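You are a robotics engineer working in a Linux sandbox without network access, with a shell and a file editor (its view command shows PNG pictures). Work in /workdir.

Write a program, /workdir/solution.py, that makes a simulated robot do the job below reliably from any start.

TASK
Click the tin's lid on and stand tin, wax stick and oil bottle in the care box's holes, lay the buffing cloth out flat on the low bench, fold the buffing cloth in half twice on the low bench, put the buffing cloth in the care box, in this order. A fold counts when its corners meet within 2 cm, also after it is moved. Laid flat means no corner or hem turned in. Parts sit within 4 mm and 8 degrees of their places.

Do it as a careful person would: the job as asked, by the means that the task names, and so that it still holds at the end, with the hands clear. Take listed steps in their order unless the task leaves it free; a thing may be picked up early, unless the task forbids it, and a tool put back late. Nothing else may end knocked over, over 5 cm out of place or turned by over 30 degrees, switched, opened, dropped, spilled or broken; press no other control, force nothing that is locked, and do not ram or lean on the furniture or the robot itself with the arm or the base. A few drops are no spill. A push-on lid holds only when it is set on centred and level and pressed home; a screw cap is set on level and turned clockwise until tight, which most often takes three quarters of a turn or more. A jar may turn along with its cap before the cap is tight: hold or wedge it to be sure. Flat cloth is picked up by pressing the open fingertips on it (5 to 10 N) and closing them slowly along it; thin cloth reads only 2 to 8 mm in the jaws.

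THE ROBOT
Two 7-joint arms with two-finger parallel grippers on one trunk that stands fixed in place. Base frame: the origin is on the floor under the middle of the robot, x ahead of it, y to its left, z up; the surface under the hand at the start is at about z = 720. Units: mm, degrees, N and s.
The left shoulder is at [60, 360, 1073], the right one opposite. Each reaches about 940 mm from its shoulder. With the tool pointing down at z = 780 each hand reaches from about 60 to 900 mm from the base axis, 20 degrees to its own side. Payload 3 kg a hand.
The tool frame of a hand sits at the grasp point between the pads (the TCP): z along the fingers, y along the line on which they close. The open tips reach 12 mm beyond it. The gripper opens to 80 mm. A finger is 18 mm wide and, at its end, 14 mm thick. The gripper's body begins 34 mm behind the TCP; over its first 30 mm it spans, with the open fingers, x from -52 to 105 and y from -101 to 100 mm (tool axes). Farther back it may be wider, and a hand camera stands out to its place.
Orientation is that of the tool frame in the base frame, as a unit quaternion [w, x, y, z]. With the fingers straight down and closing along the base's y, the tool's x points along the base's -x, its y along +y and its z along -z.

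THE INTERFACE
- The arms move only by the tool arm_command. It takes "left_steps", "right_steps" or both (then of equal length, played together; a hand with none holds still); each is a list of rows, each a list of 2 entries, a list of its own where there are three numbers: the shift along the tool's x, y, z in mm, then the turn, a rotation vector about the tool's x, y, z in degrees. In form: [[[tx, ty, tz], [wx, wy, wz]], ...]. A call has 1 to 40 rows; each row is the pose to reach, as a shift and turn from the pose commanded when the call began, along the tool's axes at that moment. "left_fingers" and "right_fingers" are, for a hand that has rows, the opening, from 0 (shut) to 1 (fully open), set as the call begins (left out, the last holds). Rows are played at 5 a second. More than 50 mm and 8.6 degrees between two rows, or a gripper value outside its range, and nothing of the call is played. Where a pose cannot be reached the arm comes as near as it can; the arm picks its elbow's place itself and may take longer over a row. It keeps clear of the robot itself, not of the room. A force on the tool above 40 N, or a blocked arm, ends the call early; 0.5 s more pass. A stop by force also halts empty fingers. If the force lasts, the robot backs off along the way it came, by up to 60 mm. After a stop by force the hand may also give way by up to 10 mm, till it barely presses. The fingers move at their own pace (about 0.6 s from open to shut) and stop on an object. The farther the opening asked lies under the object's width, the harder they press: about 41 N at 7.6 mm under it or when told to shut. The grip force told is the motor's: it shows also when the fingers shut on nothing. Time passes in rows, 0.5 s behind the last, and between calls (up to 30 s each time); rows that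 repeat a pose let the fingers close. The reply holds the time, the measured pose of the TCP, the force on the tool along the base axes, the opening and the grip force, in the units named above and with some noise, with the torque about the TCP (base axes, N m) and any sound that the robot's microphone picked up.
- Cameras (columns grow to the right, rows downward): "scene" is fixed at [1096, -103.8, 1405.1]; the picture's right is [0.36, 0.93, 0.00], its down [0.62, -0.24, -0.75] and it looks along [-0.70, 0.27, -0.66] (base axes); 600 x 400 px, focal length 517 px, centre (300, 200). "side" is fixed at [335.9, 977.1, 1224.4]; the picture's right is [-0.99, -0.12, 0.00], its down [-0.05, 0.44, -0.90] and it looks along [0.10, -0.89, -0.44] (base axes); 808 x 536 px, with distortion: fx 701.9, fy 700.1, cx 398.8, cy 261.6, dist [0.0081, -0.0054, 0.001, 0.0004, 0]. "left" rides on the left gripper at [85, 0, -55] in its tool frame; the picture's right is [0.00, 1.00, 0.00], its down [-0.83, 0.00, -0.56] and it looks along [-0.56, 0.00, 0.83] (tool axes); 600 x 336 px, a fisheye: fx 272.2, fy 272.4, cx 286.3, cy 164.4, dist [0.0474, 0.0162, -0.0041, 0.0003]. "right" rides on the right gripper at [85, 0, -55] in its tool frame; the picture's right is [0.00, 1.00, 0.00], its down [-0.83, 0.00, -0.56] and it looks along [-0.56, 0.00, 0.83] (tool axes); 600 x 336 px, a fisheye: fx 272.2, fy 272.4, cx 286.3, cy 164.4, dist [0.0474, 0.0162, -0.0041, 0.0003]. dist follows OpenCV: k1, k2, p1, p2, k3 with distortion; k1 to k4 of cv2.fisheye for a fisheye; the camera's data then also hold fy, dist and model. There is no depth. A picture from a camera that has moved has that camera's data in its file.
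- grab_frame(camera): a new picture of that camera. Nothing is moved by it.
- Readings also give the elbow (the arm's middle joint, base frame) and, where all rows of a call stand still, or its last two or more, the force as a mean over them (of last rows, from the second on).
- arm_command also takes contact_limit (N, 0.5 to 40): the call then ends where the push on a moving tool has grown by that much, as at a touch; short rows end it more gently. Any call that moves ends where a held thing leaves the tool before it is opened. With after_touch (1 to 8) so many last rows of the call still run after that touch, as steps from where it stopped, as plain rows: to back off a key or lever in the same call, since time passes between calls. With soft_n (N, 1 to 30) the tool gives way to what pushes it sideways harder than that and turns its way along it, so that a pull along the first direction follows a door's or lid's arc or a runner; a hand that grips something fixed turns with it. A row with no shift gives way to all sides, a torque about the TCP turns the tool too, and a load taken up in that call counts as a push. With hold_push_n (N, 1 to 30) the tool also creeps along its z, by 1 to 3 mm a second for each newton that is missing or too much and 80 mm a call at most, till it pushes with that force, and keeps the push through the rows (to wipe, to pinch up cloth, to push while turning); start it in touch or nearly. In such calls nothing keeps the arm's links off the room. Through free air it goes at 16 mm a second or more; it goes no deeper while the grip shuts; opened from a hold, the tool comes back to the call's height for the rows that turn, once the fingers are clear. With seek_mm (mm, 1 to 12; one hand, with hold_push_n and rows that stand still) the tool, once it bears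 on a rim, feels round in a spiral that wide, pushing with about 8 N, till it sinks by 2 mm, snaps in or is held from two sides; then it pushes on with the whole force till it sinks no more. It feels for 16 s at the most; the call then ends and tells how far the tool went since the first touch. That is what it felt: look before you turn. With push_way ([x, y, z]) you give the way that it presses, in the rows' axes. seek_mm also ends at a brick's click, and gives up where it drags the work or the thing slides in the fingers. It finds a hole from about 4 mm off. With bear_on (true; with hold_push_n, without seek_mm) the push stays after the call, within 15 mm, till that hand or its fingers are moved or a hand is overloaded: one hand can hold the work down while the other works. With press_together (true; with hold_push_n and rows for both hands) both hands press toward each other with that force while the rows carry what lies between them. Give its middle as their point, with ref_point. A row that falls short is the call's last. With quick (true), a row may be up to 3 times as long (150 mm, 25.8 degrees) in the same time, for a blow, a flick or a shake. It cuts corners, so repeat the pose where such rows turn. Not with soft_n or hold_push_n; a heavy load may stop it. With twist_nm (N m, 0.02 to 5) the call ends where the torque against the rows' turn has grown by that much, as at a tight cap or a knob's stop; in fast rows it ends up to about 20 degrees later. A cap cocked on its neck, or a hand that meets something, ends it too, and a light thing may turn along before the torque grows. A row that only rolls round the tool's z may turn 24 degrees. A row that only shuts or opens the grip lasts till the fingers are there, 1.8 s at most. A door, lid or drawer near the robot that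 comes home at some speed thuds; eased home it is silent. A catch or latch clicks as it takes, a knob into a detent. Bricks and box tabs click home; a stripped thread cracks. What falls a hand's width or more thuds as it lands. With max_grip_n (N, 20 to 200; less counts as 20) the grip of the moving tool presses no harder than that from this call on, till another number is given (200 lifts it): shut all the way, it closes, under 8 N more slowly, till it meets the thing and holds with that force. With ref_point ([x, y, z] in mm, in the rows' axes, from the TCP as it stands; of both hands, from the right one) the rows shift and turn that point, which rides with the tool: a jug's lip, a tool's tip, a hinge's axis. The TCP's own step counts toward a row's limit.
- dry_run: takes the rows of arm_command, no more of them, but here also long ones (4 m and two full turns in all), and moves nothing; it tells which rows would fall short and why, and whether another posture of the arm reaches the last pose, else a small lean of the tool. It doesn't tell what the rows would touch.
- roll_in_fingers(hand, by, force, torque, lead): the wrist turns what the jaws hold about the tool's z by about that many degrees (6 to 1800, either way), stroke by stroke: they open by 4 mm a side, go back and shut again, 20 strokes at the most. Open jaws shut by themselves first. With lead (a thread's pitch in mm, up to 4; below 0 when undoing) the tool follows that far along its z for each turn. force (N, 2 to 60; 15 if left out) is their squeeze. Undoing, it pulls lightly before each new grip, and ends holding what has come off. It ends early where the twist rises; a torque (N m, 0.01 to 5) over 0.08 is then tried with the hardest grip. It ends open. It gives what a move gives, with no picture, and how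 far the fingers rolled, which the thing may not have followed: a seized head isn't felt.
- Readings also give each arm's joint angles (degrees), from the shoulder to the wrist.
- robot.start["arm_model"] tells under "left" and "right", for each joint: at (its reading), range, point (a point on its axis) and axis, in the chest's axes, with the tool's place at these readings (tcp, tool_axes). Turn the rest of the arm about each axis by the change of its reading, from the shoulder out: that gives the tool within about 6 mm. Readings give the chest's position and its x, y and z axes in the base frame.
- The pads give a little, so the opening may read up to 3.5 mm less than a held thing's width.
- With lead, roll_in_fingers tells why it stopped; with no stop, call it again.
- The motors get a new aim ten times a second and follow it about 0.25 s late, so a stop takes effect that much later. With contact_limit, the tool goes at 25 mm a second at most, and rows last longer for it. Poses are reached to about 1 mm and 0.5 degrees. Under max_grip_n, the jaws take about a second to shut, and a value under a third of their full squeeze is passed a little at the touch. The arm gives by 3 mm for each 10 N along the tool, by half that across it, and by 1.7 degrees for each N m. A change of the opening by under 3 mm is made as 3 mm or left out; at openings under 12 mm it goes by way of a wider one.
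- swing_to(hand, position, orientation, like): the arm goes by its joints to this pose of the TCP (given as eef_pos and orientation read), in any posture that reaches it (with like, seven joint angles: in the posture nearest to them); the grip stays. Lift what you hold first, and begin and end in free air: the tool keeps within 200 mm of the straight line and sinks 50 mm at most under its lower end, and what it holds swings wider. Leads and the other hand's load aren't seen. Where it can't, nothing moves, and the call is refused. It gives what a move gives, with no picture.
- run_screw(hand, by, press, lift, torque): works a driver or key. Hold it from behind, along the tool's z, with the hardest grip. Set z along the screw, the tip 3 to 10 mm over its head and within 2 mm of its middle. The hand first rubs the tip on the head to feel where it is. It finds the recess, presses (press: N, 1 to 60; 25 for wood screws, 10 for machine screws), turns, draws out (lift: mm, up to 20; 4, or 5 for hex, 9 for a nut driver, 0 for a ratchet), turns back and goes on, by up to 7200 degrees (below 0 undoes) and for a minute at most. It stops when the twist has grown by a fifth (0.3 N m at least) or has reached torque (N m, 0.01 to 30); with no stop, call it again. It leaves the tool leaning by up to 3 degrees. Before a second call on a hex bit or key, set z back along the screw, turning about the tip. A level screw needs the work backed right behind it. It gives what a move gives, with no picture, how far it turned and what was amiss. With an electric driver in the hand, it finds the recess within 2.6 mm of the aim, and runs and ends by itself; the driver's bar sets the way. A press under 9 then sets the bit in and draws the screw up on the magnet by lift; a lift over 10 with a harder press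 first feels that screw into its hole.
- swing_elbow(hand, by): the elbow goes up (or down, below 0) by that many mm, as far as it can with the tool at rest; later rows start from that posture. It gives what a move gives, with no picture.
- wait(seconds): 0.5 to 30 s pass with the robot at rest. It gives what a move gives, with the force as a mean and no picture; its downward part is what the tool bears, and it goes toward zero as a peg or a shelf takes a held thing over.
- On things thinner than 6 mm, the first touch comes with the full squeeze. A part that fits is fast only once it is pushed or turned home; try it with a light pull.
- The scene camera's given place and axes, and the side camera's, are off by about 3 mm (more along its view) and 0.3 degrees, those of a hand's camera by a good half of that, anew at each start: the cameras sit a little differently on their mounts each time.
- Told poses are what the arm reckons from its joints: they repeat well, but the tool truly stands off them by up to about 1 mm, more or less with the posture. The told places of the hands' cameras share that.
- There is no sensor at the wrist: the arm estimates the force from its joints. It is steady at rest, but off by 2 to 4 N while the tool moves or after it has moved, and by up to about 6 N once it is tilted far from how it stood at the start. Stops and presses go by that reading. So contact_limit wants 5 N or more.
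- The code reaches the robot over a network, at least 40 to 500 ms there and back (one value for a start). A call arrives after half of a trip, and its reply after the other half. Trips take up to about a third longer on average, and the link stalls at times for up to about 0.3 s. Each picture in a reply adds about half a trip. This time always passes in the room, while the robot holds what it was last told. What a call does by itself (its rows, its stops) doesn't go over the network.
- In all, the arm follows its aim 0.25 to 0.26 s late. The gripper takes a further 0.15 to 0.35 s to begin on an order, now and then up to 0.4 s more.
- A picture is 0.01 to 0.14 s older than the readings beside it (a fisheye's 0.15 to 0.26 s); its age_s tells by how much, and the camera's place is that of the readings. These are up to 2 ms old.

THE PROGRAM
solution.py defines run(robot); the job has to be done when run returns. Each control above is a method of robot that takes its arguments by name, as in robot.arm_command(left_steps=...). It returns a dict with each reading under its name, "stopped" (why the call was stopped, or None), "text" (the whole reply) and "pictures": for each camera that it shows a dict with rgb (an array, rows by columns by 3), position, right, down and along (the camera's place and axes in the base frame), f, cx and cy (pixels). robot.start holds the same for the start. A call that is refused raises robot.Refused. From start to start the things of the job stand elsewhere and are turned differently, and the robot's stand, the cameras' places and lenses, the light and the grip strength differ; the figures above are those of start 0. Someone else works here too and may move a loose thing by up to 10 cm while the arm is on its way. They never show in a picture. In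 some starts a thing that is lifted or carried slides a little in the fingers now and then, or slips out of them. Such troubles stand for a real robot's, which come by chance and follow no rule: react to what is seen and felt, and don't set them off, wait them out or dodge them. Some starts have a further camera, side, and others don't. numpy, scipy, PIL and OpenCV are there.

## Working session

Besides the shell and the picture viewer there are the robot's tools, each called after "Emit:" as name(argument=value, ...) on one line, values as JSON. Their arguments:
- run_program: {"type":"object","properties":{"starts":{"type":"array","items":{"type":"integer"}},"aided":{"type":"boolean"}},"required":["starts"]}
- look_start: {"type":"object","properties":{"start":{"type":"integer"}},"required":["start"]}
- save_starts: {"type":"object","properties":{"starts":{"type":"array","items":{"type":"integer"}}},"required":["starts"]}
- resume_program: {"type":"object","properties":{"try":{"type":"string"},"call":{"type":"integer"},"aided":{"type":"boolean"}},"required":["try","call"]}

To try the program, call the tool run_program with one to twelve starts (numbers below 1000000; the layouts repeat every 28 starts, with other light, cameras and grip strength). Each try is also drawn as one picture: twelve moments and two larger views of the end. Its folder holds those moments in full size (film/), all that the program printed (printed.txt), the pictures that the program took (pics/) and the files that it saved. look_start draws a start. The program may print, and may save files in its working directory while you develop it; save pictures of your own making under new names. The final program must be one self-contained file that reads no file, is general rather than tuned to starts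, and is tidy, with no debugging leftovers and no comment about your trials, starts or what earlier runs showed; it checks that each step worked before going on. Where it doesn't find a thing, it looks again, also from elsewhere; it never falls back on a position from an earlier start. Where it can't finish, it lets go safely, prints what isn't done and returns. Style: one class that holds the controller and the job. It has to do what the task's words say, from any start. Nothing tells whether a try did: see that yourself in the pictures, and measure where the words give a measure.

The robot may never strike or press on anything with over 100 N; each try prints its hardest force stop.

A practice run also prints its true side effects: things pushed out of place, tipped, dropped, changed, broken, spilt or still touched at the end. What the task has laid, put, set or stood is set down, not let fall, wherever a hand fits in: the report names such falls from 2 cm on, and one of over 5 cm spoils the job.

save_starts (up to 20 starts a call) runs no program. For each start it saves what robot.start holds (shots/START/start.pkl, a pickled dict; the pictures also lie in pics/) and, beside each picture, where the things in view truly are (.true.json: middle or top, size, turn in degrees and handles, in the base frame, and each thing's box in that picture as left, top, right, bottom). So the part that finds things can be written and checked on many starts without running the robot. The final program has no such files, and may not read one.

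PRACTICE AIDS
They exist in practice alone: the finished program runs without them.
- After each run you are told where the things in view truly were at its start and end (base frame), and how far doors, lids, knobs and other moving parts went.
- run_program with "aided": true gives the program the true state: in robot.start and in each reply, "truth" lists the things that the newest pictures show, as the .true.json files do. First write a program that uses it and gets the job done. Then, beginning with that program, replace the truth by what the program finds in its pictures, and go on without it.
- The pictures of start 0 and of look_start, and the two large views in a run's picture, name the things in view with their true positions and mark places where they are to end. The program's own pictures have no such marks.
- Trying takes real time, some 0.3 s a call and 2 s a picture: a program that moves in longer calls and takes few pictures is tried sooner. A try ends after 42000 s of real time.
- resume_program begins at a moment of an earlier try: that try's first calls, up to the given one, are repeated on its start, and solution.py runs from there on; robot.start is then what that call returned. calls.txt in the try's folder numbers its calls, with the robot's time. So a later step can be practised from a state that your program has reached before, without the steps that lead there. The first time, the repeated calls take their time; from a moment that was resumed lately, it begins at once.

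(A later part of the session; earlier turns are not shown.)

```bash
cd /workdir; cat src/e_sheet.py src/c_geom.py src/c_geom2.py
```

```text
def largest_patch(mask):
    """The pixels (column, row) round the largest patch of a mask."""
    mask = cv2.morphologyEx(mask.astype(np.uint8), cv2.MORPH_OPEN, np.ones((3, 3), np.uint8))
    contours = cv2.findContours(mask, cv2.RETR_EXTERNAL, cv2.CHAIN_APPROX_NONE)[0]
    contour = max(contours, key=cv2.contourArea, default=None)
    if contour is None or cv2.contourArea(contour) < 300:
        raise RuntimeError('the cloth is not to be seen')
    return contour[:, 0]


def cloth_outline(pictures, middle, reach, step, z=BENCH + 2):
    """The outline of the cloth on a level plane, within some reach of a point. Later pictures count for more."""
    plane = grid(middle[:2] - reach, middle[:2] + reach, z, step)
    votes = sum(3 ** k * sample(evidence(picture, 'cloth'), project(picture, plane)) for k, picture in enumerate(pictures))
    columns, rows = largest_patch(votes > 0).T
    return plane[rows, columns]


def area(outline):
    return cv2.contourArea(outline[:, :2].astype(np.float32))


def corner(outline, toward):
    """The point of an outline that sticks out most toward an azimuth, and whether it is a clean right angle."""
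    around = np.roll(outline, -np.argmax(outline @ heading(toward)), 0)
    tip, hems, offsets = around[0], [], []
    for side in (around, around[::-1]):
        distance = np.linalg.norm(side - tip, axis=1)
        points = side[np.argmax(distance > 10):np.argmax(distance > 55)]
        if len(points) < 5:
            return SimpleNamespace(point=tip, clean=False)
        hem = unit(points[-3:].mean(0) - points[:3].mean(0))
        hems.append(hem)
        offsets.append(abs(np.cross(points - tip, hem)[:, 2]).max())
    log('    corner', tip[:2].round(), 'angle %.0f' % np.degrees(np.arccos(hems[0] @ hems[1])), np.round(offsets, 1))  #D
    return SimpleNamespace(point=tip, clean=abs(hems[0] @ hems[1]) < 0.3 and max(offsets) < 7)


def hems_meeting(outline, toward):
    """Where the hems of a corner would meet, the way out along its diagonal, and how far the cloth ends short of that."""
    around = np.roll(outline, -np.argmax(outline @ heading(toward)), 0)
    middles, hems = [], []
    for side in (around, around[::-1]):
        distance = np.linalg.norm(side - around[0], axis=1)
        points = side[np.argmax(distance > 45):np.argmax(distance > 110)]
        if len(points) < 10:
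            return None
        middles.append(points.mean(0))
        hems.append(unit(points[:len(points) // 2].mean(0) - points[len(points) // 2:].mean(0)))
    if abs(hems[0] @ hems[1]) > 0.3:
        return None
    point, out = meeting(np.array(middles), np.array(hems))[0], unit(hems[0] + hems[1])
    return SimpleNamespace(point=point, out=out, short=((point - outline) @ out).min())


def top_corner(picture, tip, toward):
    """The corner of the uppermost ply of a stack, whose tip points toward an azimuth: where the innermost edges meet."""
    light = np.log(picture['rgb'][..., 1:].sum(2, dtype=np.float32) + 5) - 3 * (evidence(picture, 'cloth') < 0)
    inside, slope, back = np.meshgrid(np.arange(-12, 40, 0.5), np.linspace(-0.15, 0.15, 9), np.arange(22, 62), indexing='ij')
    points, ways = [], []
    for side in (-45, 45):
        out, along = heading(toward + side), -heading(toward - side)
        lines = tip + back[..., None] * along - (inside + slope * (back - 40))[..., None] * out
        within, beyond = (sample(light.astype(np.float32), project(picture, (lines + by * out).reshape(len(lines), -1, 3)))
                          for by in (-2, 2))
        steps = np.clip(within - beyond, -0.1, 0.25).reshape(back.shape)
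        found = np.flatnonzero(np.minimum(steps, 0.1).mean(2).max(1) > EDGE)
        first = max(found[-1] - 8, 0) if len(found) else 24
        k, j = np.unravel_index(steps[first:first + 9].mean(2).argmax(), (9, 9))
        points.append(lines[first + k, j, 0])
        ways.append(unit(lines[first + k, j, -1] - points[-1]))
    return meeting(np.array(points), np.array(ways))[0]


def ply_corners(picture, point, toward):
    """The corners of a stack's plies, the uppermost first. Those under it make steps in the outline."""
    outline = cloth_outline([picture], point, 70, 0.5, point[2])
    tip = outline[np.argmax(outline @ heading(toward))]
    near = outline[np.linalg.norm(outline - tip, axis=1) < 45]
    return np.array([top_corner(picture, tip, toward), tip,
                     *(near[np.argmax(near @ heading(toward + side))] for side in (-28, 28))])


def spread(points):
    return np.linalg.norm(points - points[:, None], axis=2).max()


def quad(outline):
    """The four corners of a sheet (near right, near left, far left, far right), and how far its hems stray."""
    yaw = wrap(cv2.minAreaRect(outline[:, :2].astype(np.float32))[2], 90)
    corners = np.array([outline[np.argmax(outline @ heading(yaw + side))] for side in (225, 135, 45, 315)])
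    polygon = corners[:, :2].astype(np.float32)
    return corners, max(abs(cv2.pointPolygonTest(polygon, (float(x), float(y)), True)) for x, y, _ in outline[::3])


def sides(corners):
    """Lengths of the near, left, far and right sides."""
    return np.linalg.norm(np.roll(corners, -1, 0) - corners, axis=1)


def taut(hang, travel):
    """The way down that keeps a hanging cloth taut, level at first and steep at last: height over the end, distance to it."""
    return [(t * (hang + 15), t * t * travel) for t in np.linspace(1, 0, 7)]


def lowest_sight(picture):
    """The line of sight to the lowest tip of the hanging cloth."""
    pixels = largest_patch(evidence(picture, 'cloth') > 0)
    matrix = np.array([[picture['f'], 0, picture['cx']], [0, picture['fy'], picture['cy']], [0, 0, 1]])
    flat = cv2.fisheye.undistortPoints(pixels[None].astype(float), matrix, np.array(picture['dist'], float))[0]
    sights = flat @ np.array([picture['right'], picture['down']]) + picture['along']
    return unit(sights[np.argmin(sights[:, 2] / np.hypot(sights[:, 0], sights[:, 1]))])


def meeting(origins, sights):
    """The point nearest to some lines, and how far it is off them."""
    across = np.eye(3) - np.einsum('ij,ik->ijk', sights, sights)
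    point = np.linalg.solve(across.sum(0), np.einsum('ijk,ik->j', across, origins))
    return point, np.linalg.norm(np.einsum('ijk,ik->ij', across, point - origins), axis=1).max()


def unit(v):
    return np.asarray(v, float) / np.linalg.norm(v)


def turn(axis, degrees):
    return Rotation.from_rotvec(unit(axis) * degrees, degrees=True).as_matrix()


def heading(degrees):
    return np.array([np.cos(np.radians(degrees)), np.sin(np.radians(degrees)), 0.0])


def azimuth(v):
    return np.degrees(np.arctan2(v[1], v[0]))


def wrap(degrees, period=360):
    return (degrees + period / 2) % period - period / 2


def angle_between(a, b):
    return np.degrees(Rotation.from_matrix(a.T @ b).magnitude())


def at(xy, z):
    return np.array([xy[0], xy[1], z], float)


def tool(camera_side, lean=0.0, toward=None):
    """Fingers down with the camera toward an azimuth; the tips then lean toward another (default: the same)."""
    down = np.column_stack([heading(camera_side), heading(camera_side - 90), -UP])
    return turn(heading((camera_side if toward is None else toward) - 90), lean) @ down


def project(picture, points):
    """Pixels (column, row) of points in a hand camera's fisheye picture."""
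    axes = np.array([picture['right'], picture['down'], picture['along']], np.float32)
    c = (points - picture['position']).astype(np.float32) @ axes.T
    r = np.hypot(c[..., 0], c[..., 1]) + 1e-6
    t = np.arctan2(r, c[..., 2])
    k1, k2, k3, k4 = (float(k) for k in picture['dist'])
    t2 = t * t
    s = t * (1 + t2 * (k1 + t2 * (k2 + t2 * (k3 + t2 * k4)))) / r
    return np.stack([picture['cx'] + picture['f'] * c[..., 0] * s, picture['cy'] + picture['fy'] * c[..., 1] * s], -1)


def sample(image, pixels):
    return cv2.remap(image, pixels.astype(np.float32), None, cv2.INTER_LINEAR)


def grid(low, high, z, step):
    """Points of a level plane; rows run along x and columns along y."""
    x, y = np.meshgrid(np.arange(low[0], high[0], step), np.arange(low[1], high[1], step), indexing='ij')
    return np.stack([x, y, np.full(x.shape, float(z))], -1)


def twist(hand, position, axes):
    """Splits a tool's turn into its lean (a rotation vector) and its camera's azimuth, unwound as the wrist needs."""
    normal = np.cross(-UP, axes[:, 2])
    lean = normal / max(np.linalg.norm(normal), 1e-9) * np.degrees(np.arccos(np.clip(-axes[2, 2], -1, 1)))
    side = azimuth(Rotation.from_rotvec(-lean, degrees=True).apply(axes[:, 0]))
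    middle = wrist_middle(hand, position)
    return lean, middle + wrap(side - middle)


def wrist_middle(hand, position):
    """The camera's azimuth with the last joint in the middle of its range."""
    return azimuth(position[:2] - SHOULDER[hand]) + (135 if hand == 'left' else 225)


def extension(hand, pose):
    """How far the wrist stands from the shoulder; the arm works well from about 230 to 710 mm."""
    back = pose[0] - 207 * pose[1][:, 2] - at(SHOULDER[hand], 1073)
    along = back @ pose[1][:, 2]
    return np.hypot(along, np.linalg.norm(back - along * pose[1][:, 2]) - 88)


def at_ease(hand, pose):
    return 230 < extension(hand, pose) < 712 and abs(twist(hand, *pose)[1] - wrist_middle(hand, pose[0])) < 150


def rows_needed(hand, start, end, step, pace):
    (lean0, side0), (lean1, side1) = twist(hand, *start), twist(hand, *end)
    degrees = np.linalg.norm(lean1 - lean0) + abs(side1 - side0)
    return max(1, int(np.ceil(max(np.linalg.norm(end[0] - start[0]) / step, degrees / pace))))


def between(hand, start, end, count):
    (lean0, side0), (lean1, side1) = twist(hand, *start), twist(hand, *end)
    return [(start[0] + t * (end[0] - start[0]),
             Rotation.from_rotvec(lean0 + t * (lean1 - lean0), degrees=True).as_matrix()
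             @ tool(side0 + t * (side1 - side0))) for t in np.arange(1, count + 1) / count]


def raised(pose, by):
    return pose[0] + by * UP, pose[1]


def hand_gap(pose, opening, points):
    """The least distance between some points and the hand, which is taken as a few boxes."""
    half = opening / 2
    boxes = np.array([[(-23, 0, -100), (23, 101, -34)], [(-52, 0, -84), (-22, 17, -44)],
                      [(72, 0, -85), (112, 22, -47)], [(-55, 0, -280), (55, 55, -100)],
                      [(-9, half, -12), (9, half + 14, 12)], [(-11, half, -34), (11, half + 27, -12)]])
    local = (points - pose[0]) @ pose[1]
    local[:, 1] = abs(local[:, 1])
    beyond = np.maximum(np.maximum(boxes[:, :1] - local, local - boxes[:, 1:]), 0)
    return np.linalg.norm(beyond, axis=2).min()
```

```bash
cd /workdir; ls | head -30; ls -d tries/091* 2>/dev/null | head -20; cat dev/brief.py; python dev/brief.py $(ls -d */091_* 2>/dev/null) | cut -c1-1500
```

```text
__pycache__
dev
pics
runs
shots
solution.py
src
src_bak_014
src_bak_015
src_bak_020
src_bak_021
src_bak_022
src_bak_039
src_bak_054
start0
import sys,re
for d in sys.argv[1:]:
    L=open(d+'/log.txt').read().split('\n'); out=[]; t='0'
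    for l in L:
        m=re.search(r' t=(\d+)',l)
        if m: t=m.group(1)
        if 'sheet area' in l:
            m=re.search(r"\['?(\w*)'?\] (TRUE open (\S+))?",l[l.index('stray'):]+' '); out.append('%s(%s)'%(m.group(1) or '-',(m.group(3) or '').lstrip('0')))
        elif 'handle' in l: out.append('H')
        elif l.startswith('ERROR'): out.append('!'+l[6:].strip()[:34].replace('the cloth','c').replace(' ','_'))
        elif 'FATAL' in l: out.append('FATAL@'+t)
        elif '== rigid' in l: out.append('R@'+t)
        elif '== flat' in l: out.append('\n   FLAT@'+t)
        elif '== folded 350' in l: out.append('F1')
        elif '== grip' in l: out.append('g'+re.search(r'\[.*?\]',l).group(0).replace(' ',''))
        elif '== spine' in l: out.append('sp'+re.search(r'\[.*?\]',l).group(0).replace(' ',''))
        elif '== stack' in l:
            m=re.search(r'stack (\d+).*TRUE spread (\d+) / (\d+)',l); out.append('S%s:%s/%s'%m.groups() if m else 'S?')
        elif '== boxed' in l: out.append('BOXED@'+t+'\n  ')
    print(d[-3:],re.sub(r'((\S+ \S+ )\2{2,})',lambda m: m.group(2)+'xN ',' '.join(out)))
252 R@186 -(.22) H !no_neighbouring_corner_came_out -(.30) H out(.28) H !no_neighbouring_corner_came_out -(.29) H out(.77) in(.94) smooth(.99) blunt(.99) out(.84) out(.74) in(.91) smooth(.97) sharp(.97) out(.86) in(.91) smooth(1.00) sharp(1.00) 
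   FLAT@1148 F1 g[2.4,2.4] S10:19/19 sp[4.6,4.1] S18:16/18 S17:16/18 S13:13/17 S8:11/15 S13:13/17 S10:12/16 S10:10/14 S10:10/14 S7:9/14 S13:12/16 BOXED@1466
  
254 R@180 -(.18) H !no_neighbouring_corner_came_out -(.27) H out(.66) in(.88) smooth(.95) sharp(.89) out(.68) in(.87) out(.67) in(.93) smooth(1.00) sharp(1.00) 
   FLAT@776 F1 g[1.9,1.9] g[3.0,1.9] !c_is_no_longer_in_its_plac -(.25) H out(.64) in(.90) smooth(.94) sharp(.94) out(.66) in(.96) FATAL@1201
255 R@294 -(.27) H out(.89) in(.97) smooth(1.00) sharp(1.00) 
   FLAT@503 F1 g[2.2,1.8] S12:15/16 sp[7.1,3.6] S23:24/25 S20:19/20 S17:18/18 S15:17/17 S15:18/18 S19:18/20 S16:18/18 S13:18/18 S18:18/19 !the_corners_of_c_do_not_me -(.26) !the_left_hand_cannot_get_at_the_cl xN -(.26) H !no_neighbouring_corner_came_out -(.32) H out(.77) in(.95) smooth(.99) sharp(.99) 
   FLAT@1140 F1 g[2.4,2.2] S10:11/12 sp[11.3,10.6] S17:19/20 S16:19/20 S15:18/19 S13:17/20 S16:18/19 S15:18/19 S12:16/19 S17:18/19 !the_corners_of_c_do_not_me FATAL@1393
256 !the_open_tin_is_no_longer_in_its_p !the_open_tin_is_no_longer_in_its_p !(attempt)_recover_it_found_no_way_ !it_found_no_way_there;_nothing_mov !the_open_tin_was_not_found FATAL@268 -(.25) H out(.77) in(.89) out(.71) in(.88) smooth(.94) out(.60) !stopped_in_row_5_(right_hand):_the out(.60) !stopped_in_row_5_(right_hand):_the out(.60) H out(.55) out(.73) !stopped_in_row_5_(right_hand):_the out(.73) in(.90) smooth(.95) blunt(.96) out(.71) in(.90) smooth(.96) sharp(.97) out(.82) in(.93) smooth(1.00) sharp(.99) 
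   FLAT@1370 F1 g[1.8,2.3] g[2.6,2.6] !stopped_in_row_6_(right_hand):_the FATAL@1450
257 R@124 -(.19) H !no_neighbouring_corner_came_out -(.46) H !no_neighbouring_corner_came_out -(.46) H !no_neighbouring_corner_came_out -(.35) H out(.29) H out(.29) H !no_neighbouring_corner_came_out -(.22) H out(.71) out(.73) in(.89) smooth(.96) sharp(.97) FATAL@958
258 R@170 -(.25) H out(.79) in(.94) smooth(1.00) sharp(1.00) 
   FLAT@389 F1 g[2.4,2.4] S6:14/14 sp[11.6,6.8] S19:23/23 S17:20/21 S8:13/14 S12:12/14 S7:10/12 S11:16/17 BOXED@621
   -(.26) H out(.65) !stopped_in_row_16_(right_hand):_th -(.42) H out(.81) in(.89) smooth(.92) blunt(.93) !(attempt)_move_stopped_in_row_1_(l out(.74) in(.93) smooth(1.00) sharp(1.00) 
   FLAT@1181 F1 g[2.0,2.0] g[2.4,2.0] S24:32/32 !the_corners_of_c_do_not_me FATAL@1284
260 R@117 -(.17) H !no_neighbouring_corner_came_out -(.30) H !no_neighbouring_corner_came_out -(.30) H !c_is_no_longer_in_its_plac -(.35) H out(.44) H out(.60) out(.75) in(.90) smooth(.95) blunt(.96) out(.84) out(.78) in(.86) out(.62) out(.67) in(.86) FATAL@1036
261 R@174 -(.26) H out(.71) in(.93) smooth(.98) sharp(.98) 
   FLAT@388 F1 g[2.0,3.9] g[2.3,4.3] S6:27/27 sp[11.3,3.5] !stopped_in_row_17_(left_hand):_the -(.13) !the_left_hand_cannot_get_at_the_cl xN -(.13) FATAL@1865
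263 R@197 -(.19) H out(.77) in(.96) smooth(.97) sharp(.97) 
   FLAT@440 F1 g[2.3,2.3] S4:22/22 sp[9.4,10.4] S22:27/27 S18:25/26 S13:22/27 S12:22/27 S22:26/26 S23:25/27 S11:22/27 S19:25/26 !the_corners_of_c_do_not_me -(.26) H out(.85) out(.70) in(.92) smooth(.98) sharp(.98) 
   FLAT@1051 F1 g[1.4,1.6] g[1.6,1.8] g[1.8,2.0] !c_cannot_be_taken_by_both_ -(.50) H out(.75) FATAL@1279
264 R@190 -(.16) H out(.76) !(attempt)_move_stopped_in_row_2_(r in(.90) smooth(.95) sharp(.95) out(.79) in(.89) smooth(.93) sharp(.93) out(.79) in(.90) smooth(.90) sharp(.92) out(.69) in(.89) smooth(.93) sharp(.93) out(.79) in(.89) smooth(.91) blunt(.90) out(.76) in(.83) smooth(.94) sharp(.94) H out(.81) FATAL@1360
269 R@144 -(.27) H out(.73) out(.75) in(.95) smooth(1.00) sharp(.99) 
   FLAT@406 F1 g[2.1,1.8] S22:9/13 !the_corners_of_c_do_not_me -(.27) H out(.73) out(.77) in(.94) smooth(.98) blunt(.99) out(.84) in(.93) smooth(.96) sharp(.96) out(.84) in(.95) smooth(1.00) sharp(.99) out(.85) out(.76) in(.95) smooth(1.00) blunt(1.00) FATAL@1260
273 R@109 -(.27) H out(.78) in(.95) smooth(1.00) blunt(.99) !(attempt)_move_stopped_in_row_1_(l out(.84) in(.91) smooth(.98) sharp(.97) out(.81) in(.96) smooth(.99) blunt(.99) out(.84) in(.95) smooth(1.00) sharp(1.00) 
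   FLAT@777 F1 g[1.9,0.0] g[1.9,0.6] g[1.8,1.8] !an_arm_fell_short !(drop)_an_arm_fell_short !(attempt)_rise_an_arm_fell_short !(attempt)_move_an_arm_fell_short -(.49) H out(.81) in(.95) smooth(1.00) sharp(.99) 
   FLAT@1067 F1 g[1.9,1.9] g[2.6,2.6] S29:47/47 !the_corners_of_c_do_not_me -(.28) H out(.61) FATAL@1260
```

```bash
cd /workdir; cat src/g_rigid.py
```

```text
    # ---------------------------------------------------------------- finding the box and the things

    def in_box(self, x, y, z):
        return self.box.middle + self.box.axes @ (x, y, z)

    def seat(self, name):
        return self.in_box(*HOLES[name][:2], FLOOR + height(name) / 2)

    def in_hole(self, name, pose):
        return name in HOLES and tilt(pose) < 1 and np.linalg.norm(pose.middle - self.seat(name)) < 5

    def find_box(self):
        """Finds the box, and how far the left camera sits off its told place; tells whether the box has been moved."""
        self.park('right')
        old = self.box
        stowed = [name for name, pose in self.things.items() if self.in_hole(name, pose)]
        targets = [(540, 60), (540, -120), (560, 240), (660, 60), (440, 0)]
        for target in [None, old.middle + (30, 80, 0), *targets] if old else targets:
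            box = old if target is None else spot_box(self.overlook(at(target, INSERT), 440, 180))
            if not box:
                continue
            over = box.middle + box.axes @ (5, 116, INSERT + 150 + (60 if self.load else 0))
            box, error, contrast = fit_box([self.look('left', (over, tool(side))) for side in (235, 145, 55)], box)
            log('box', box.middle.round(1), round(azimuth(box.axes[:, 0]), 1), 'camera', error.round(1), 'contrast %.2f' % contrast)  #D
            if contrast > 0.5:
                self.box = box
                self.bench = at(box.middle, BENCH) if old is None else self.bench
                self.camera_error['left'] += error
                self.things.update({name: SimpleNamespace(middle=self.seat(name), axes=box.axes) for name in stowed})
                return old is None or np.linalg.norm(box.middle - old.middle) > 5
        raise RuntimeError('the care box was not found')

    def box_in_place(self, picture):
        box, _, contrast = fit_box([picture], self.box)
        shift = box.middle + 116 * box.axes[:, 1] - self.in_box(0, 116, 0)
        log('    box check', shift.round(1), 'contrast %.2f' % contrast)  #D
        return contrast > 0.3 and np.linalg.norm(shift) < 5

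    def survey(self, names, around=None):
        """Looks for things from three sides: all over the board and the bench, or close round a point."""
        self.rise('left', 880)
        self.unwind('left')
        if around is None:
            views = [(self.in_box(-20, 200, BOARD), 320, 90, 30), (self.in_box(0, 200, BOARD), 320, 180, 30),
                     (self.in_box(50, 150, BOARD), 430, 180, 0)]
        else:
            views = [(around, 260, 80, 15), (around, 260, 190, 15), (around, 280, 135, -10),
                     (around, 300, 180, 35), (around, 300, 120, 35)]
        poses = [pose for pose in (self.viewpoint(*view) for view in views) if at_ease('left', pose)][:3]
        pictures = [self.look('left', pose) for pose in poses if self.can_follow('left', [pose])][::-1]
        for name in names:
            self.things.pop(name, None)
        for name in sorted(names, key=list(PROFILES).index):
            pose = search(name, pictures, self.box, self.things) if len(pictures) > 1 else None
            dev_thing(self, name, pose, 'survey')  #D
            if pose and pose.match > {'lid': 0.5, 'bottle': 0.03}.get(name, 0.08):
                self.things[name] = pose

    def find(self, name):
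        """Makes sure that a thing's place is known; unless it stands upright, it is looked at from close by."""
        for around in (None, self.in_box(-60, 330, BOARD), self.in_box(200, 200, BOARD), self.in_box(0, 0, BOARD)):
            if name not in self.things:
                self.survey([name], around)
        if name in self.things and tilt(self.things[name]) > 1:
            self.survey([name], self.things[name].middle)
        if name not in self.things:
            raise RuntimeError(f'the {name} was not found')
        return self.things[name]

    def confirm(self, name, picture):
        """Refits a thing in a close picture, and tells how far it moved; forgets it if it is no longer there."""
        old = self.things.pop(name)
        middle, spread = old.middle, np.array([4, 4, 0, 0, 0, 8])
        if tilt(old) < 1:
            middle = at(middle, terrain(self.box, outside(name, old)).max() + height(name) / 2)
        above = RIM - 4 if self.in_hole(name, old) else 0
        pose = climb(matcher(name, [picture], 4, self.things, above=above), middle, old.axes, spread)
        pose = climb(matcher(name, [picture], 1.5, self.things, above=above), pose.middle, pose.axes, spread / 4, 8, 30)
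        dev_thing(self, name, pose, 'confirm')  #D
        if pose.match < {'lid': 0.6, 'bottle': 0.08}.get(name, 0.15):
            raise RuntimeError(f'the {name} is no longer in its place')
        self.things[name] = pose
        return np.linalg.norm(pose.middle - old.middle)

    def obstacles(self, name, pose, ground):
        """Points of what stands round a pose, but for the named thing and the ground that it rests on."""
        points = grid(pose[0] - 250, pose[0] + 250, 0, 3).reshape(-1, 3)
        points[:, 2] = terrain(self.box, points)
        level = points[:, 2] <= ground + 1
        points[level & (np.linalg.norm(points[:, :2] - pose[0][:2], axis=1) < 75), 2] -= 10
        keep = ~level | (np.arange(len(points)) % 7 == 0)
        return np.vstack([points[keep]] + [outside(other, p) for other, p in self.things.items() if other != name])

    def choose(self, hand, name, poses, width, ground, before=(), enough=8):
        """Of some poses, the first that is clear enough of all else and in reach; failing that, the clearest."""
        gaps = [min(hand_gap(pose, width, self.obstacles(name, pose, ground)), enough) for pose in poses]
        order = [k for k in np.argsort(np.negative(gaps), kind='stable') if gaps[k] > 0.5 and at_ease(hand, poses[k])]
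        for k in order[:10]:
            if self.can_follow(hand, [*before, raised(poses[k], 100), poses[k]]):
                log('   chose', k, 'gap %.1f' % gaps[k], 'side %.0f' % twist(hand, *poses[k])[1])  #D
                return poses[k]
        return None

    # ---------------------------------------------------------------- picking and placing

    def grip_poses(self, name, lean=0):
        """Ways to take a thing: from above if it stands, else across it with the hand leaning toward its top."""
        thing = self.things[name]
        axis = thing.axes[:, 2]
        if tilt(thing) < 1:
            point = thing.middle + (GRIP_HEIGHT[name] - height(name) / 2) * UP
            sides = np.arange(45, 300, 15.0) if name != 'stick' else azimuth(thing.axes[:, 0]) + np.arange(0, 360, 90)
            return [(point, tool(side)) for side in sorted(sides, key=lambda side: abs(wrap(side - 165)))]
        lowest = outside(name, thing)[:, 2].min() + 14.5 + 9 * np.sin(np.radians(lean))
        highest = height(name) - 12 if squat(name) else min(height(name) - 18, 54)
        points = [thing.middle + axis * (up - height(name) / 2) for up in (highest, highest - 14, 16)]
        return [(at(point, max(point[2], lowest)), tool(azimuth(axis) + flip, lean, azimuth(-axis)))
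                for point in points[:1 if squat(name) else 3] for flip in (0, 180)]

    def ground_under(self, name):
        return terrain(self.box, outside(name, self.things[name])).min()

    def pick(self, hand, name, grip):
        """Takes a thing by the given pose, which follows the thing if a last look shows it a little elsewhere."""
        width = 2 * radius(name)
        self.rise(hand, 865)
        hover = raised(grip, max(outside(name, self.things[name])[:, 2].max() + 45 - grip[0][2], 60))
        old = self.things[name]
        axes = grip[1] if tilt(old) < 50 else tool(twist(hand, *grip)[1])
        self.move({hand: (at(grip[0], max(hover[0][2], 865)), axes)}, {hand: (hover[0], axes)}, rest=2, fingers={hand: 80})
        if self.confirm(name, self.picture(hand)) > 12:
            raise RuntimeError(f'the {name} has been moved')
        thing = self.things[name]
        spin = thing.axes @ old.axes.T if name == 'stick' or tilt(thing) > 1 else np.eye(3)
        grip = thing.middle + spin @ (grip[0] - old.middle), spin @ grip[1]
        self.settle(hand, raised(grip, 32), fingers={hand: min(width + 18, 80)})
        if self.move({hand: grip}, step=8, contact_limit=8):
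            self.things.pop(name)
            raise RuntimeError(f'the fingers met something on the way to the {name}')
        self.stay([hand], 3, 0)
        del self.things[name]
        if abs(self.opening(hand) - width + 1) > 5:
            raise RuntimeError(f'the {name} is not in the fingers')
        position, axes = self.pose(hand)
        middle = (thing.middle - position) @ axes * (1, 0, 1)
        self.load = SimpleNamespace(name=name, hand=hand, middle=middle, axes=axes.T @ thing.axes)

    def holding_at(self, middle, axes):
        """The hand's pose, turned as given, that puts the middle of its load at a point."""
        return middle - axes @ self.load.middle, axes

    def carry(self, pose, over=0):
        """Carries the load to a pose, clear of what stands on the way."""
        hand, name = self.load.hand, self.load.name
        start = self.aim[hand]
        way = np.linspace(start[0], pose[0], 20)
        tops = [outside(other, thing)[:, 2].max() for other, thing in self.things.items()
                if np.linalg.norm(way[:, :2] - thing.middle[:2], axis=1).min() < 85]
        z = max(max([RIM, *tops]) + 14 + GRIP_HEIGHT[name], 820, start[0][2] + over)
        self.move({hand: (at(start[0], z), start[1])}, {hand: (at(pose[0], max(z, pose[0][2])), pose[1])},
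                  {hand: pose}, step=30, rest=2)

    def release(self, spare=20):
        hand, self.load = self.load.hand, None
        self.stay([hand], 2, min(self.opening(hand) + spare, 80))
        position, axes = self.aim[hand]
        self.move({hand: (position - 35 * axes[:, 2], axes)}, step=12)

    def set_down(self, pose):
        """Sets the load down at a pose, by touch, and lets go."""
        hand, name = self.load.hand, self.load.name
        self.carry(raised(pose, 15))
        self.move({hand: raised(pose, -12)}, step=4, contact_limit=6)
        position, axes = self.pose(hand)
        self.things[name] = SimpleNamespace(middle=position + axes @ self.load.middle, axes=axes @ self.load.axes)
        self.release()

    def free_spots(self, name):
        """Places on the bench in front of the board that the left hand reaches with ease."""
        spots = [self.in_box(x, y, BENCH) for x in (215, 245, 275) for y in (150, 200, 100, 50, 0, -50)]
        spots = [spot for spot in spots if np.linalg.norm(spot[:2] - SHOULDER['left']) < 775
                 and all(np.linalg.norm(spot[:2] - p.middle[:2]) > 90 for o, p in self.things.items() if o != name)]
        return sorted(spots, key=lambda spot: np.linalg.norm(spot[:2] - SHOULDER['left']) > 730)

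    def resting_poses(self, name, grip, lean, sides):
        """Poses of a hand with this grip that rest the thing on a free spot, leaning as given toward each side."""
        thing = self.things[name]
        axis = thing.axes[:, 2]
        spin = azimuth(axis) if tilt(thing) > 1 else azimuth(grip[1][:, 0])
        tip = turn(heading(spin + 90), lean - tilt(thing))
        lowest = ((outside(name, thing) - grip[0]) @ tip.T)[:, 2].min()
        poses = []
        for spot in self.free_spots(name):
            for side in sides:
                change = turn(UP, side - spin) @ tip
                poses.append((at(spot + change @ (grip[0] - thing.middle), BENCH - lowest), change @ grip[1]))
        return poses

    def stand_up(self, name, make_room=True):
        """Moves a thing to a free spot: upright if a hand can manage that, else lying so that it can next time.
        If no hand gets at it, its neighbour is moved instead."""
        slope, width, ground = tilt(self.things[name]), 2 * radius(name) + 18, self.ground_under(name)
        rock = 22 if squat(name) else 0
        if slope < 50:
            ways = [(hand, min(slope, lean), 0, range(55, 415, 45)) for hand in SHOULDER for lean in (30, 15, 0)]
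        else:
            ways = [('left', 24, rock, (55, 40, 70)), ('left', 0, 90, (55,)), ('right', 0, 90, (55, 145, 190))]
        self.unwind('left')
        for hand, lean, end_lean, sides in ways:
            if hand == 'right':
                self.park('left')
            for option in self.grip_poses(name, lean)[:1 if end_lean < 90 < 2 * slope else 6]:
                grip = self.choose(hand, name, [option], width, ground, enough=3)
                rest = grip and self.choose(hand, name, self.resting_poses(name, grip, end_lean, sides), width, BENCH,
                                            [raised(grip, 100)])
                if rest:
                    self.pick(hand, name, grip)
                    self.set_down(rest)
                    if hand == 'right':
                        self.park(hand)
                    return self.survey([name], self.things[name].middle)
        for other, pose in self.things.items():
            if make_room and not self.in_hole(other, pose) and 0 < np.linalg.norm(pose.middle - self.things[name].middle) < 130:
                return self.stand_up(other, False)
        self.things.pop(name)
        raise RuntimeError(f'no hand can get at the {name}')

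    def standing(self, name, firmly=False):
        """Has a thing stand upright in the left hand's reach, and if asked wholly on one level, as it must to be pressed on."""
        for _ in range(5):
            thing = self.find(name)
            ring = thing.middle + (radius(name) - 2) * np.array([heading(a) for a in range(0, 360, 20)])
            handy = at_ease('left', (at(thing.middle, 880), tool(180)))
            if tilt(thing) < 1 and handy and not (firmly and np.ptp(terrain(self.box, ring)) > 0):
                return
            self.stand_up(name)
        raise RuntimeError(f'the {name} does not stand')

    def take(self, name):
        self.unwind('left')
        grip = self.choose('left', name, self.grip_poses(name), 2 * radius(name) + 18, self.ground_under(name))
        if grip is None:
            self.things.pop(name)
            raise RuntimeError(f'the left hand cannot get at the {name}')
        self.pick('left', name, grip)

    def put_aside(self):
        """Sets the load down on a free spot, turned as it is."""
        hand, name = self.load.hand, self.load.name
        axes = self.aim[hand][1]
        lowest = outside(name, SimpleNamespace(middle=0, axes=axes @ self.load.axes))[:, 2].min()
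        poses = [self.holding_at(at(spot, BENCH - lowest), axes) for spot in self.free_spots(name)]
        pose = self.choose(hand, name, poses, 2 * radius(name) + 18, BENCH)
        if pose is None:
            raise RuntimeError(f'there is no free spot for the {name}')
        self.set_down(pose)

    # ---------------------------------------------------------------- lid, tin, wax stick and bottle

    def over_tin(self, axes):
        """The hand's pose, turned as given, with the lid in it home on the tin."""
        rise = height('tin') - height('open tin') / 2 - height('lid') / 2
        return self.holding_at(self.things['open tin'].middle + rise * UP, axes)

    def press_lid(self, home):
        """Sets the lid on, feels for the rim if it sits high, and presses; tells whether it clicked."""
        self.settle('left', raised(home, 16))
        self.sounds = ''
        self.move({'left': raised(home, -6)}, step=3, contact_limit=6)
        log('   lid touch', (self.pose('left')[0] - home[0]).round(1))  #D
        touch = self.pose('left')[0][2]
        if touch > home[0][2] + 4:
            self.stay(['left'], 3, hold_push_n=10, seek_mm=4)
            log('   lid seek', (self.pose('left')[0] - home[0]).round(1))  #D
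        if 'snap' not in self.sounds and self.pose('left')[0][2] < max(home[0][2] + 6.5, touch - 4):
            self.stay(['left'], 8, hold_push_n=30)
            if 'snap' not in self.sounds:
                self.move({'left': raised(self.aim['left'], -16)}, step=1, contact_limit=40)
        log('   lid pressed', (self.pose('left')[0] - home[0]).round(1), self.sounds)  #D
        return 'snap' in self.sounds

    def close_tin(self):
        """Clicks the lid on, and is left holding the shut tin by it."""
        self.standing('open tin', firmly=True)
        self.standing('lid')
        self.take('lid')
        side = azimuth(self.aim['left'][1][:, 0])
        sides = sorted(np.arange(45, 300, 15.0), key=lambda s: abs(wrap(s - side)))
        home = self.choose('left', 'open tin', [self.over_tin(tool(s)) for s in sides], 70, BOARD)
        if home is None:
            raise RuntimeError('the lid cannot be brought over the tin')
        for shift in (0, 2.5, -2.5):
            self.carry(raised(home, 70))
            if self.confirm('open tin', self.picture('left')) > 12:
                raise RuntimeError('the tin has been moved')
            home = self.over_tin(home[1])
            if self.press_lid((home[0] + shift * home[1][:, 0], home[1])):
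                position, axes = self.pose('left')
                self.load.name, self.lid_on = 'tin', True
                self.load.middle = (self.things.pop('open tin').middle + 2 * UP - position) @ axes * (1, 0, 1)
                self.load.middle[2] = GRIP_HEIGHT['tin'] - height('tin') / 2
                return self.move({'left': raised(self.aim['left'], 30)})
        raise RuntimeError('the lid did not click')

    def over_hole(self, name):
        """The hand's pose with its load in the hole."""
        axes = self.aim['left'][1]
        if name == 'stick':
            spins = wrap(azimuth(self.box.axes[:, 0]) - azimuth((axes @ self.load.axes)[:, 0]) + np.arange(0, 360, 90))
        else:
            spins = np.arange(-180, 180, 6.0)
        poses = [self.holding_at(self.seat(name), turn(UP, spin) @ axes) for spin in sorted(spins, key=abs)]
        home = self.choose('left', name, poses, self.opening('left') + 7, FLOOR, enough=3)
        if home is None:
            raise RuntimeError(f'the {name} cannot be brought over its hole')
        return home

    def stow(self, name):
        """Stands a thing in its hole."""
        if not self.load:
            if self.in_hole(name, self.find(name)):
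                return
            self.standing(name)
            self.take(name)
        home, depth = self.over_hole(name), INSERT - FLOOR
        self.carry(raised(home, depth + 30))
        if not self.box_in_place(self.picture('left')):
            self.rise('left', 950)
            self.take_stock()
            home = self.over_hole(name)
            self.carry(raised(home, depth + 30))
        self.settle('left', raised(home, depth + 6))
        self.move({'left': raised(home, -6)}, step=3, contact_limit=6)
        log('   insert', name, (self.pose('left')[0] - home[0]).round(1))  #D
        if self.pose('left')[0][2] > home[0][2] + 5:
            self.stay(['left'], 3, hold_push_n=8, seek_mm=4)
            log('   seek', name, (self.pose('left')[0] - home[0]).round(1))  #D
        if self.pose('left')[0][2] > home[0][2] + 10:
            raise RuntimeError(f'the {name} did not go into its hole')
        self.things[name] = SimpleNamespace(middle=self.seat(name), axes=self.box.axes)
        self.release(7)
        self.move({'left': raised(home, 70)}, rest=2, fingers={'left': 80})
        self.confirm(name, self.picture('left'))
        if not self.in_hole(name, self.things[name]):
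            del self.things[name]
            raise RuntimeError(f'the {name} does not stand in its hole')
```

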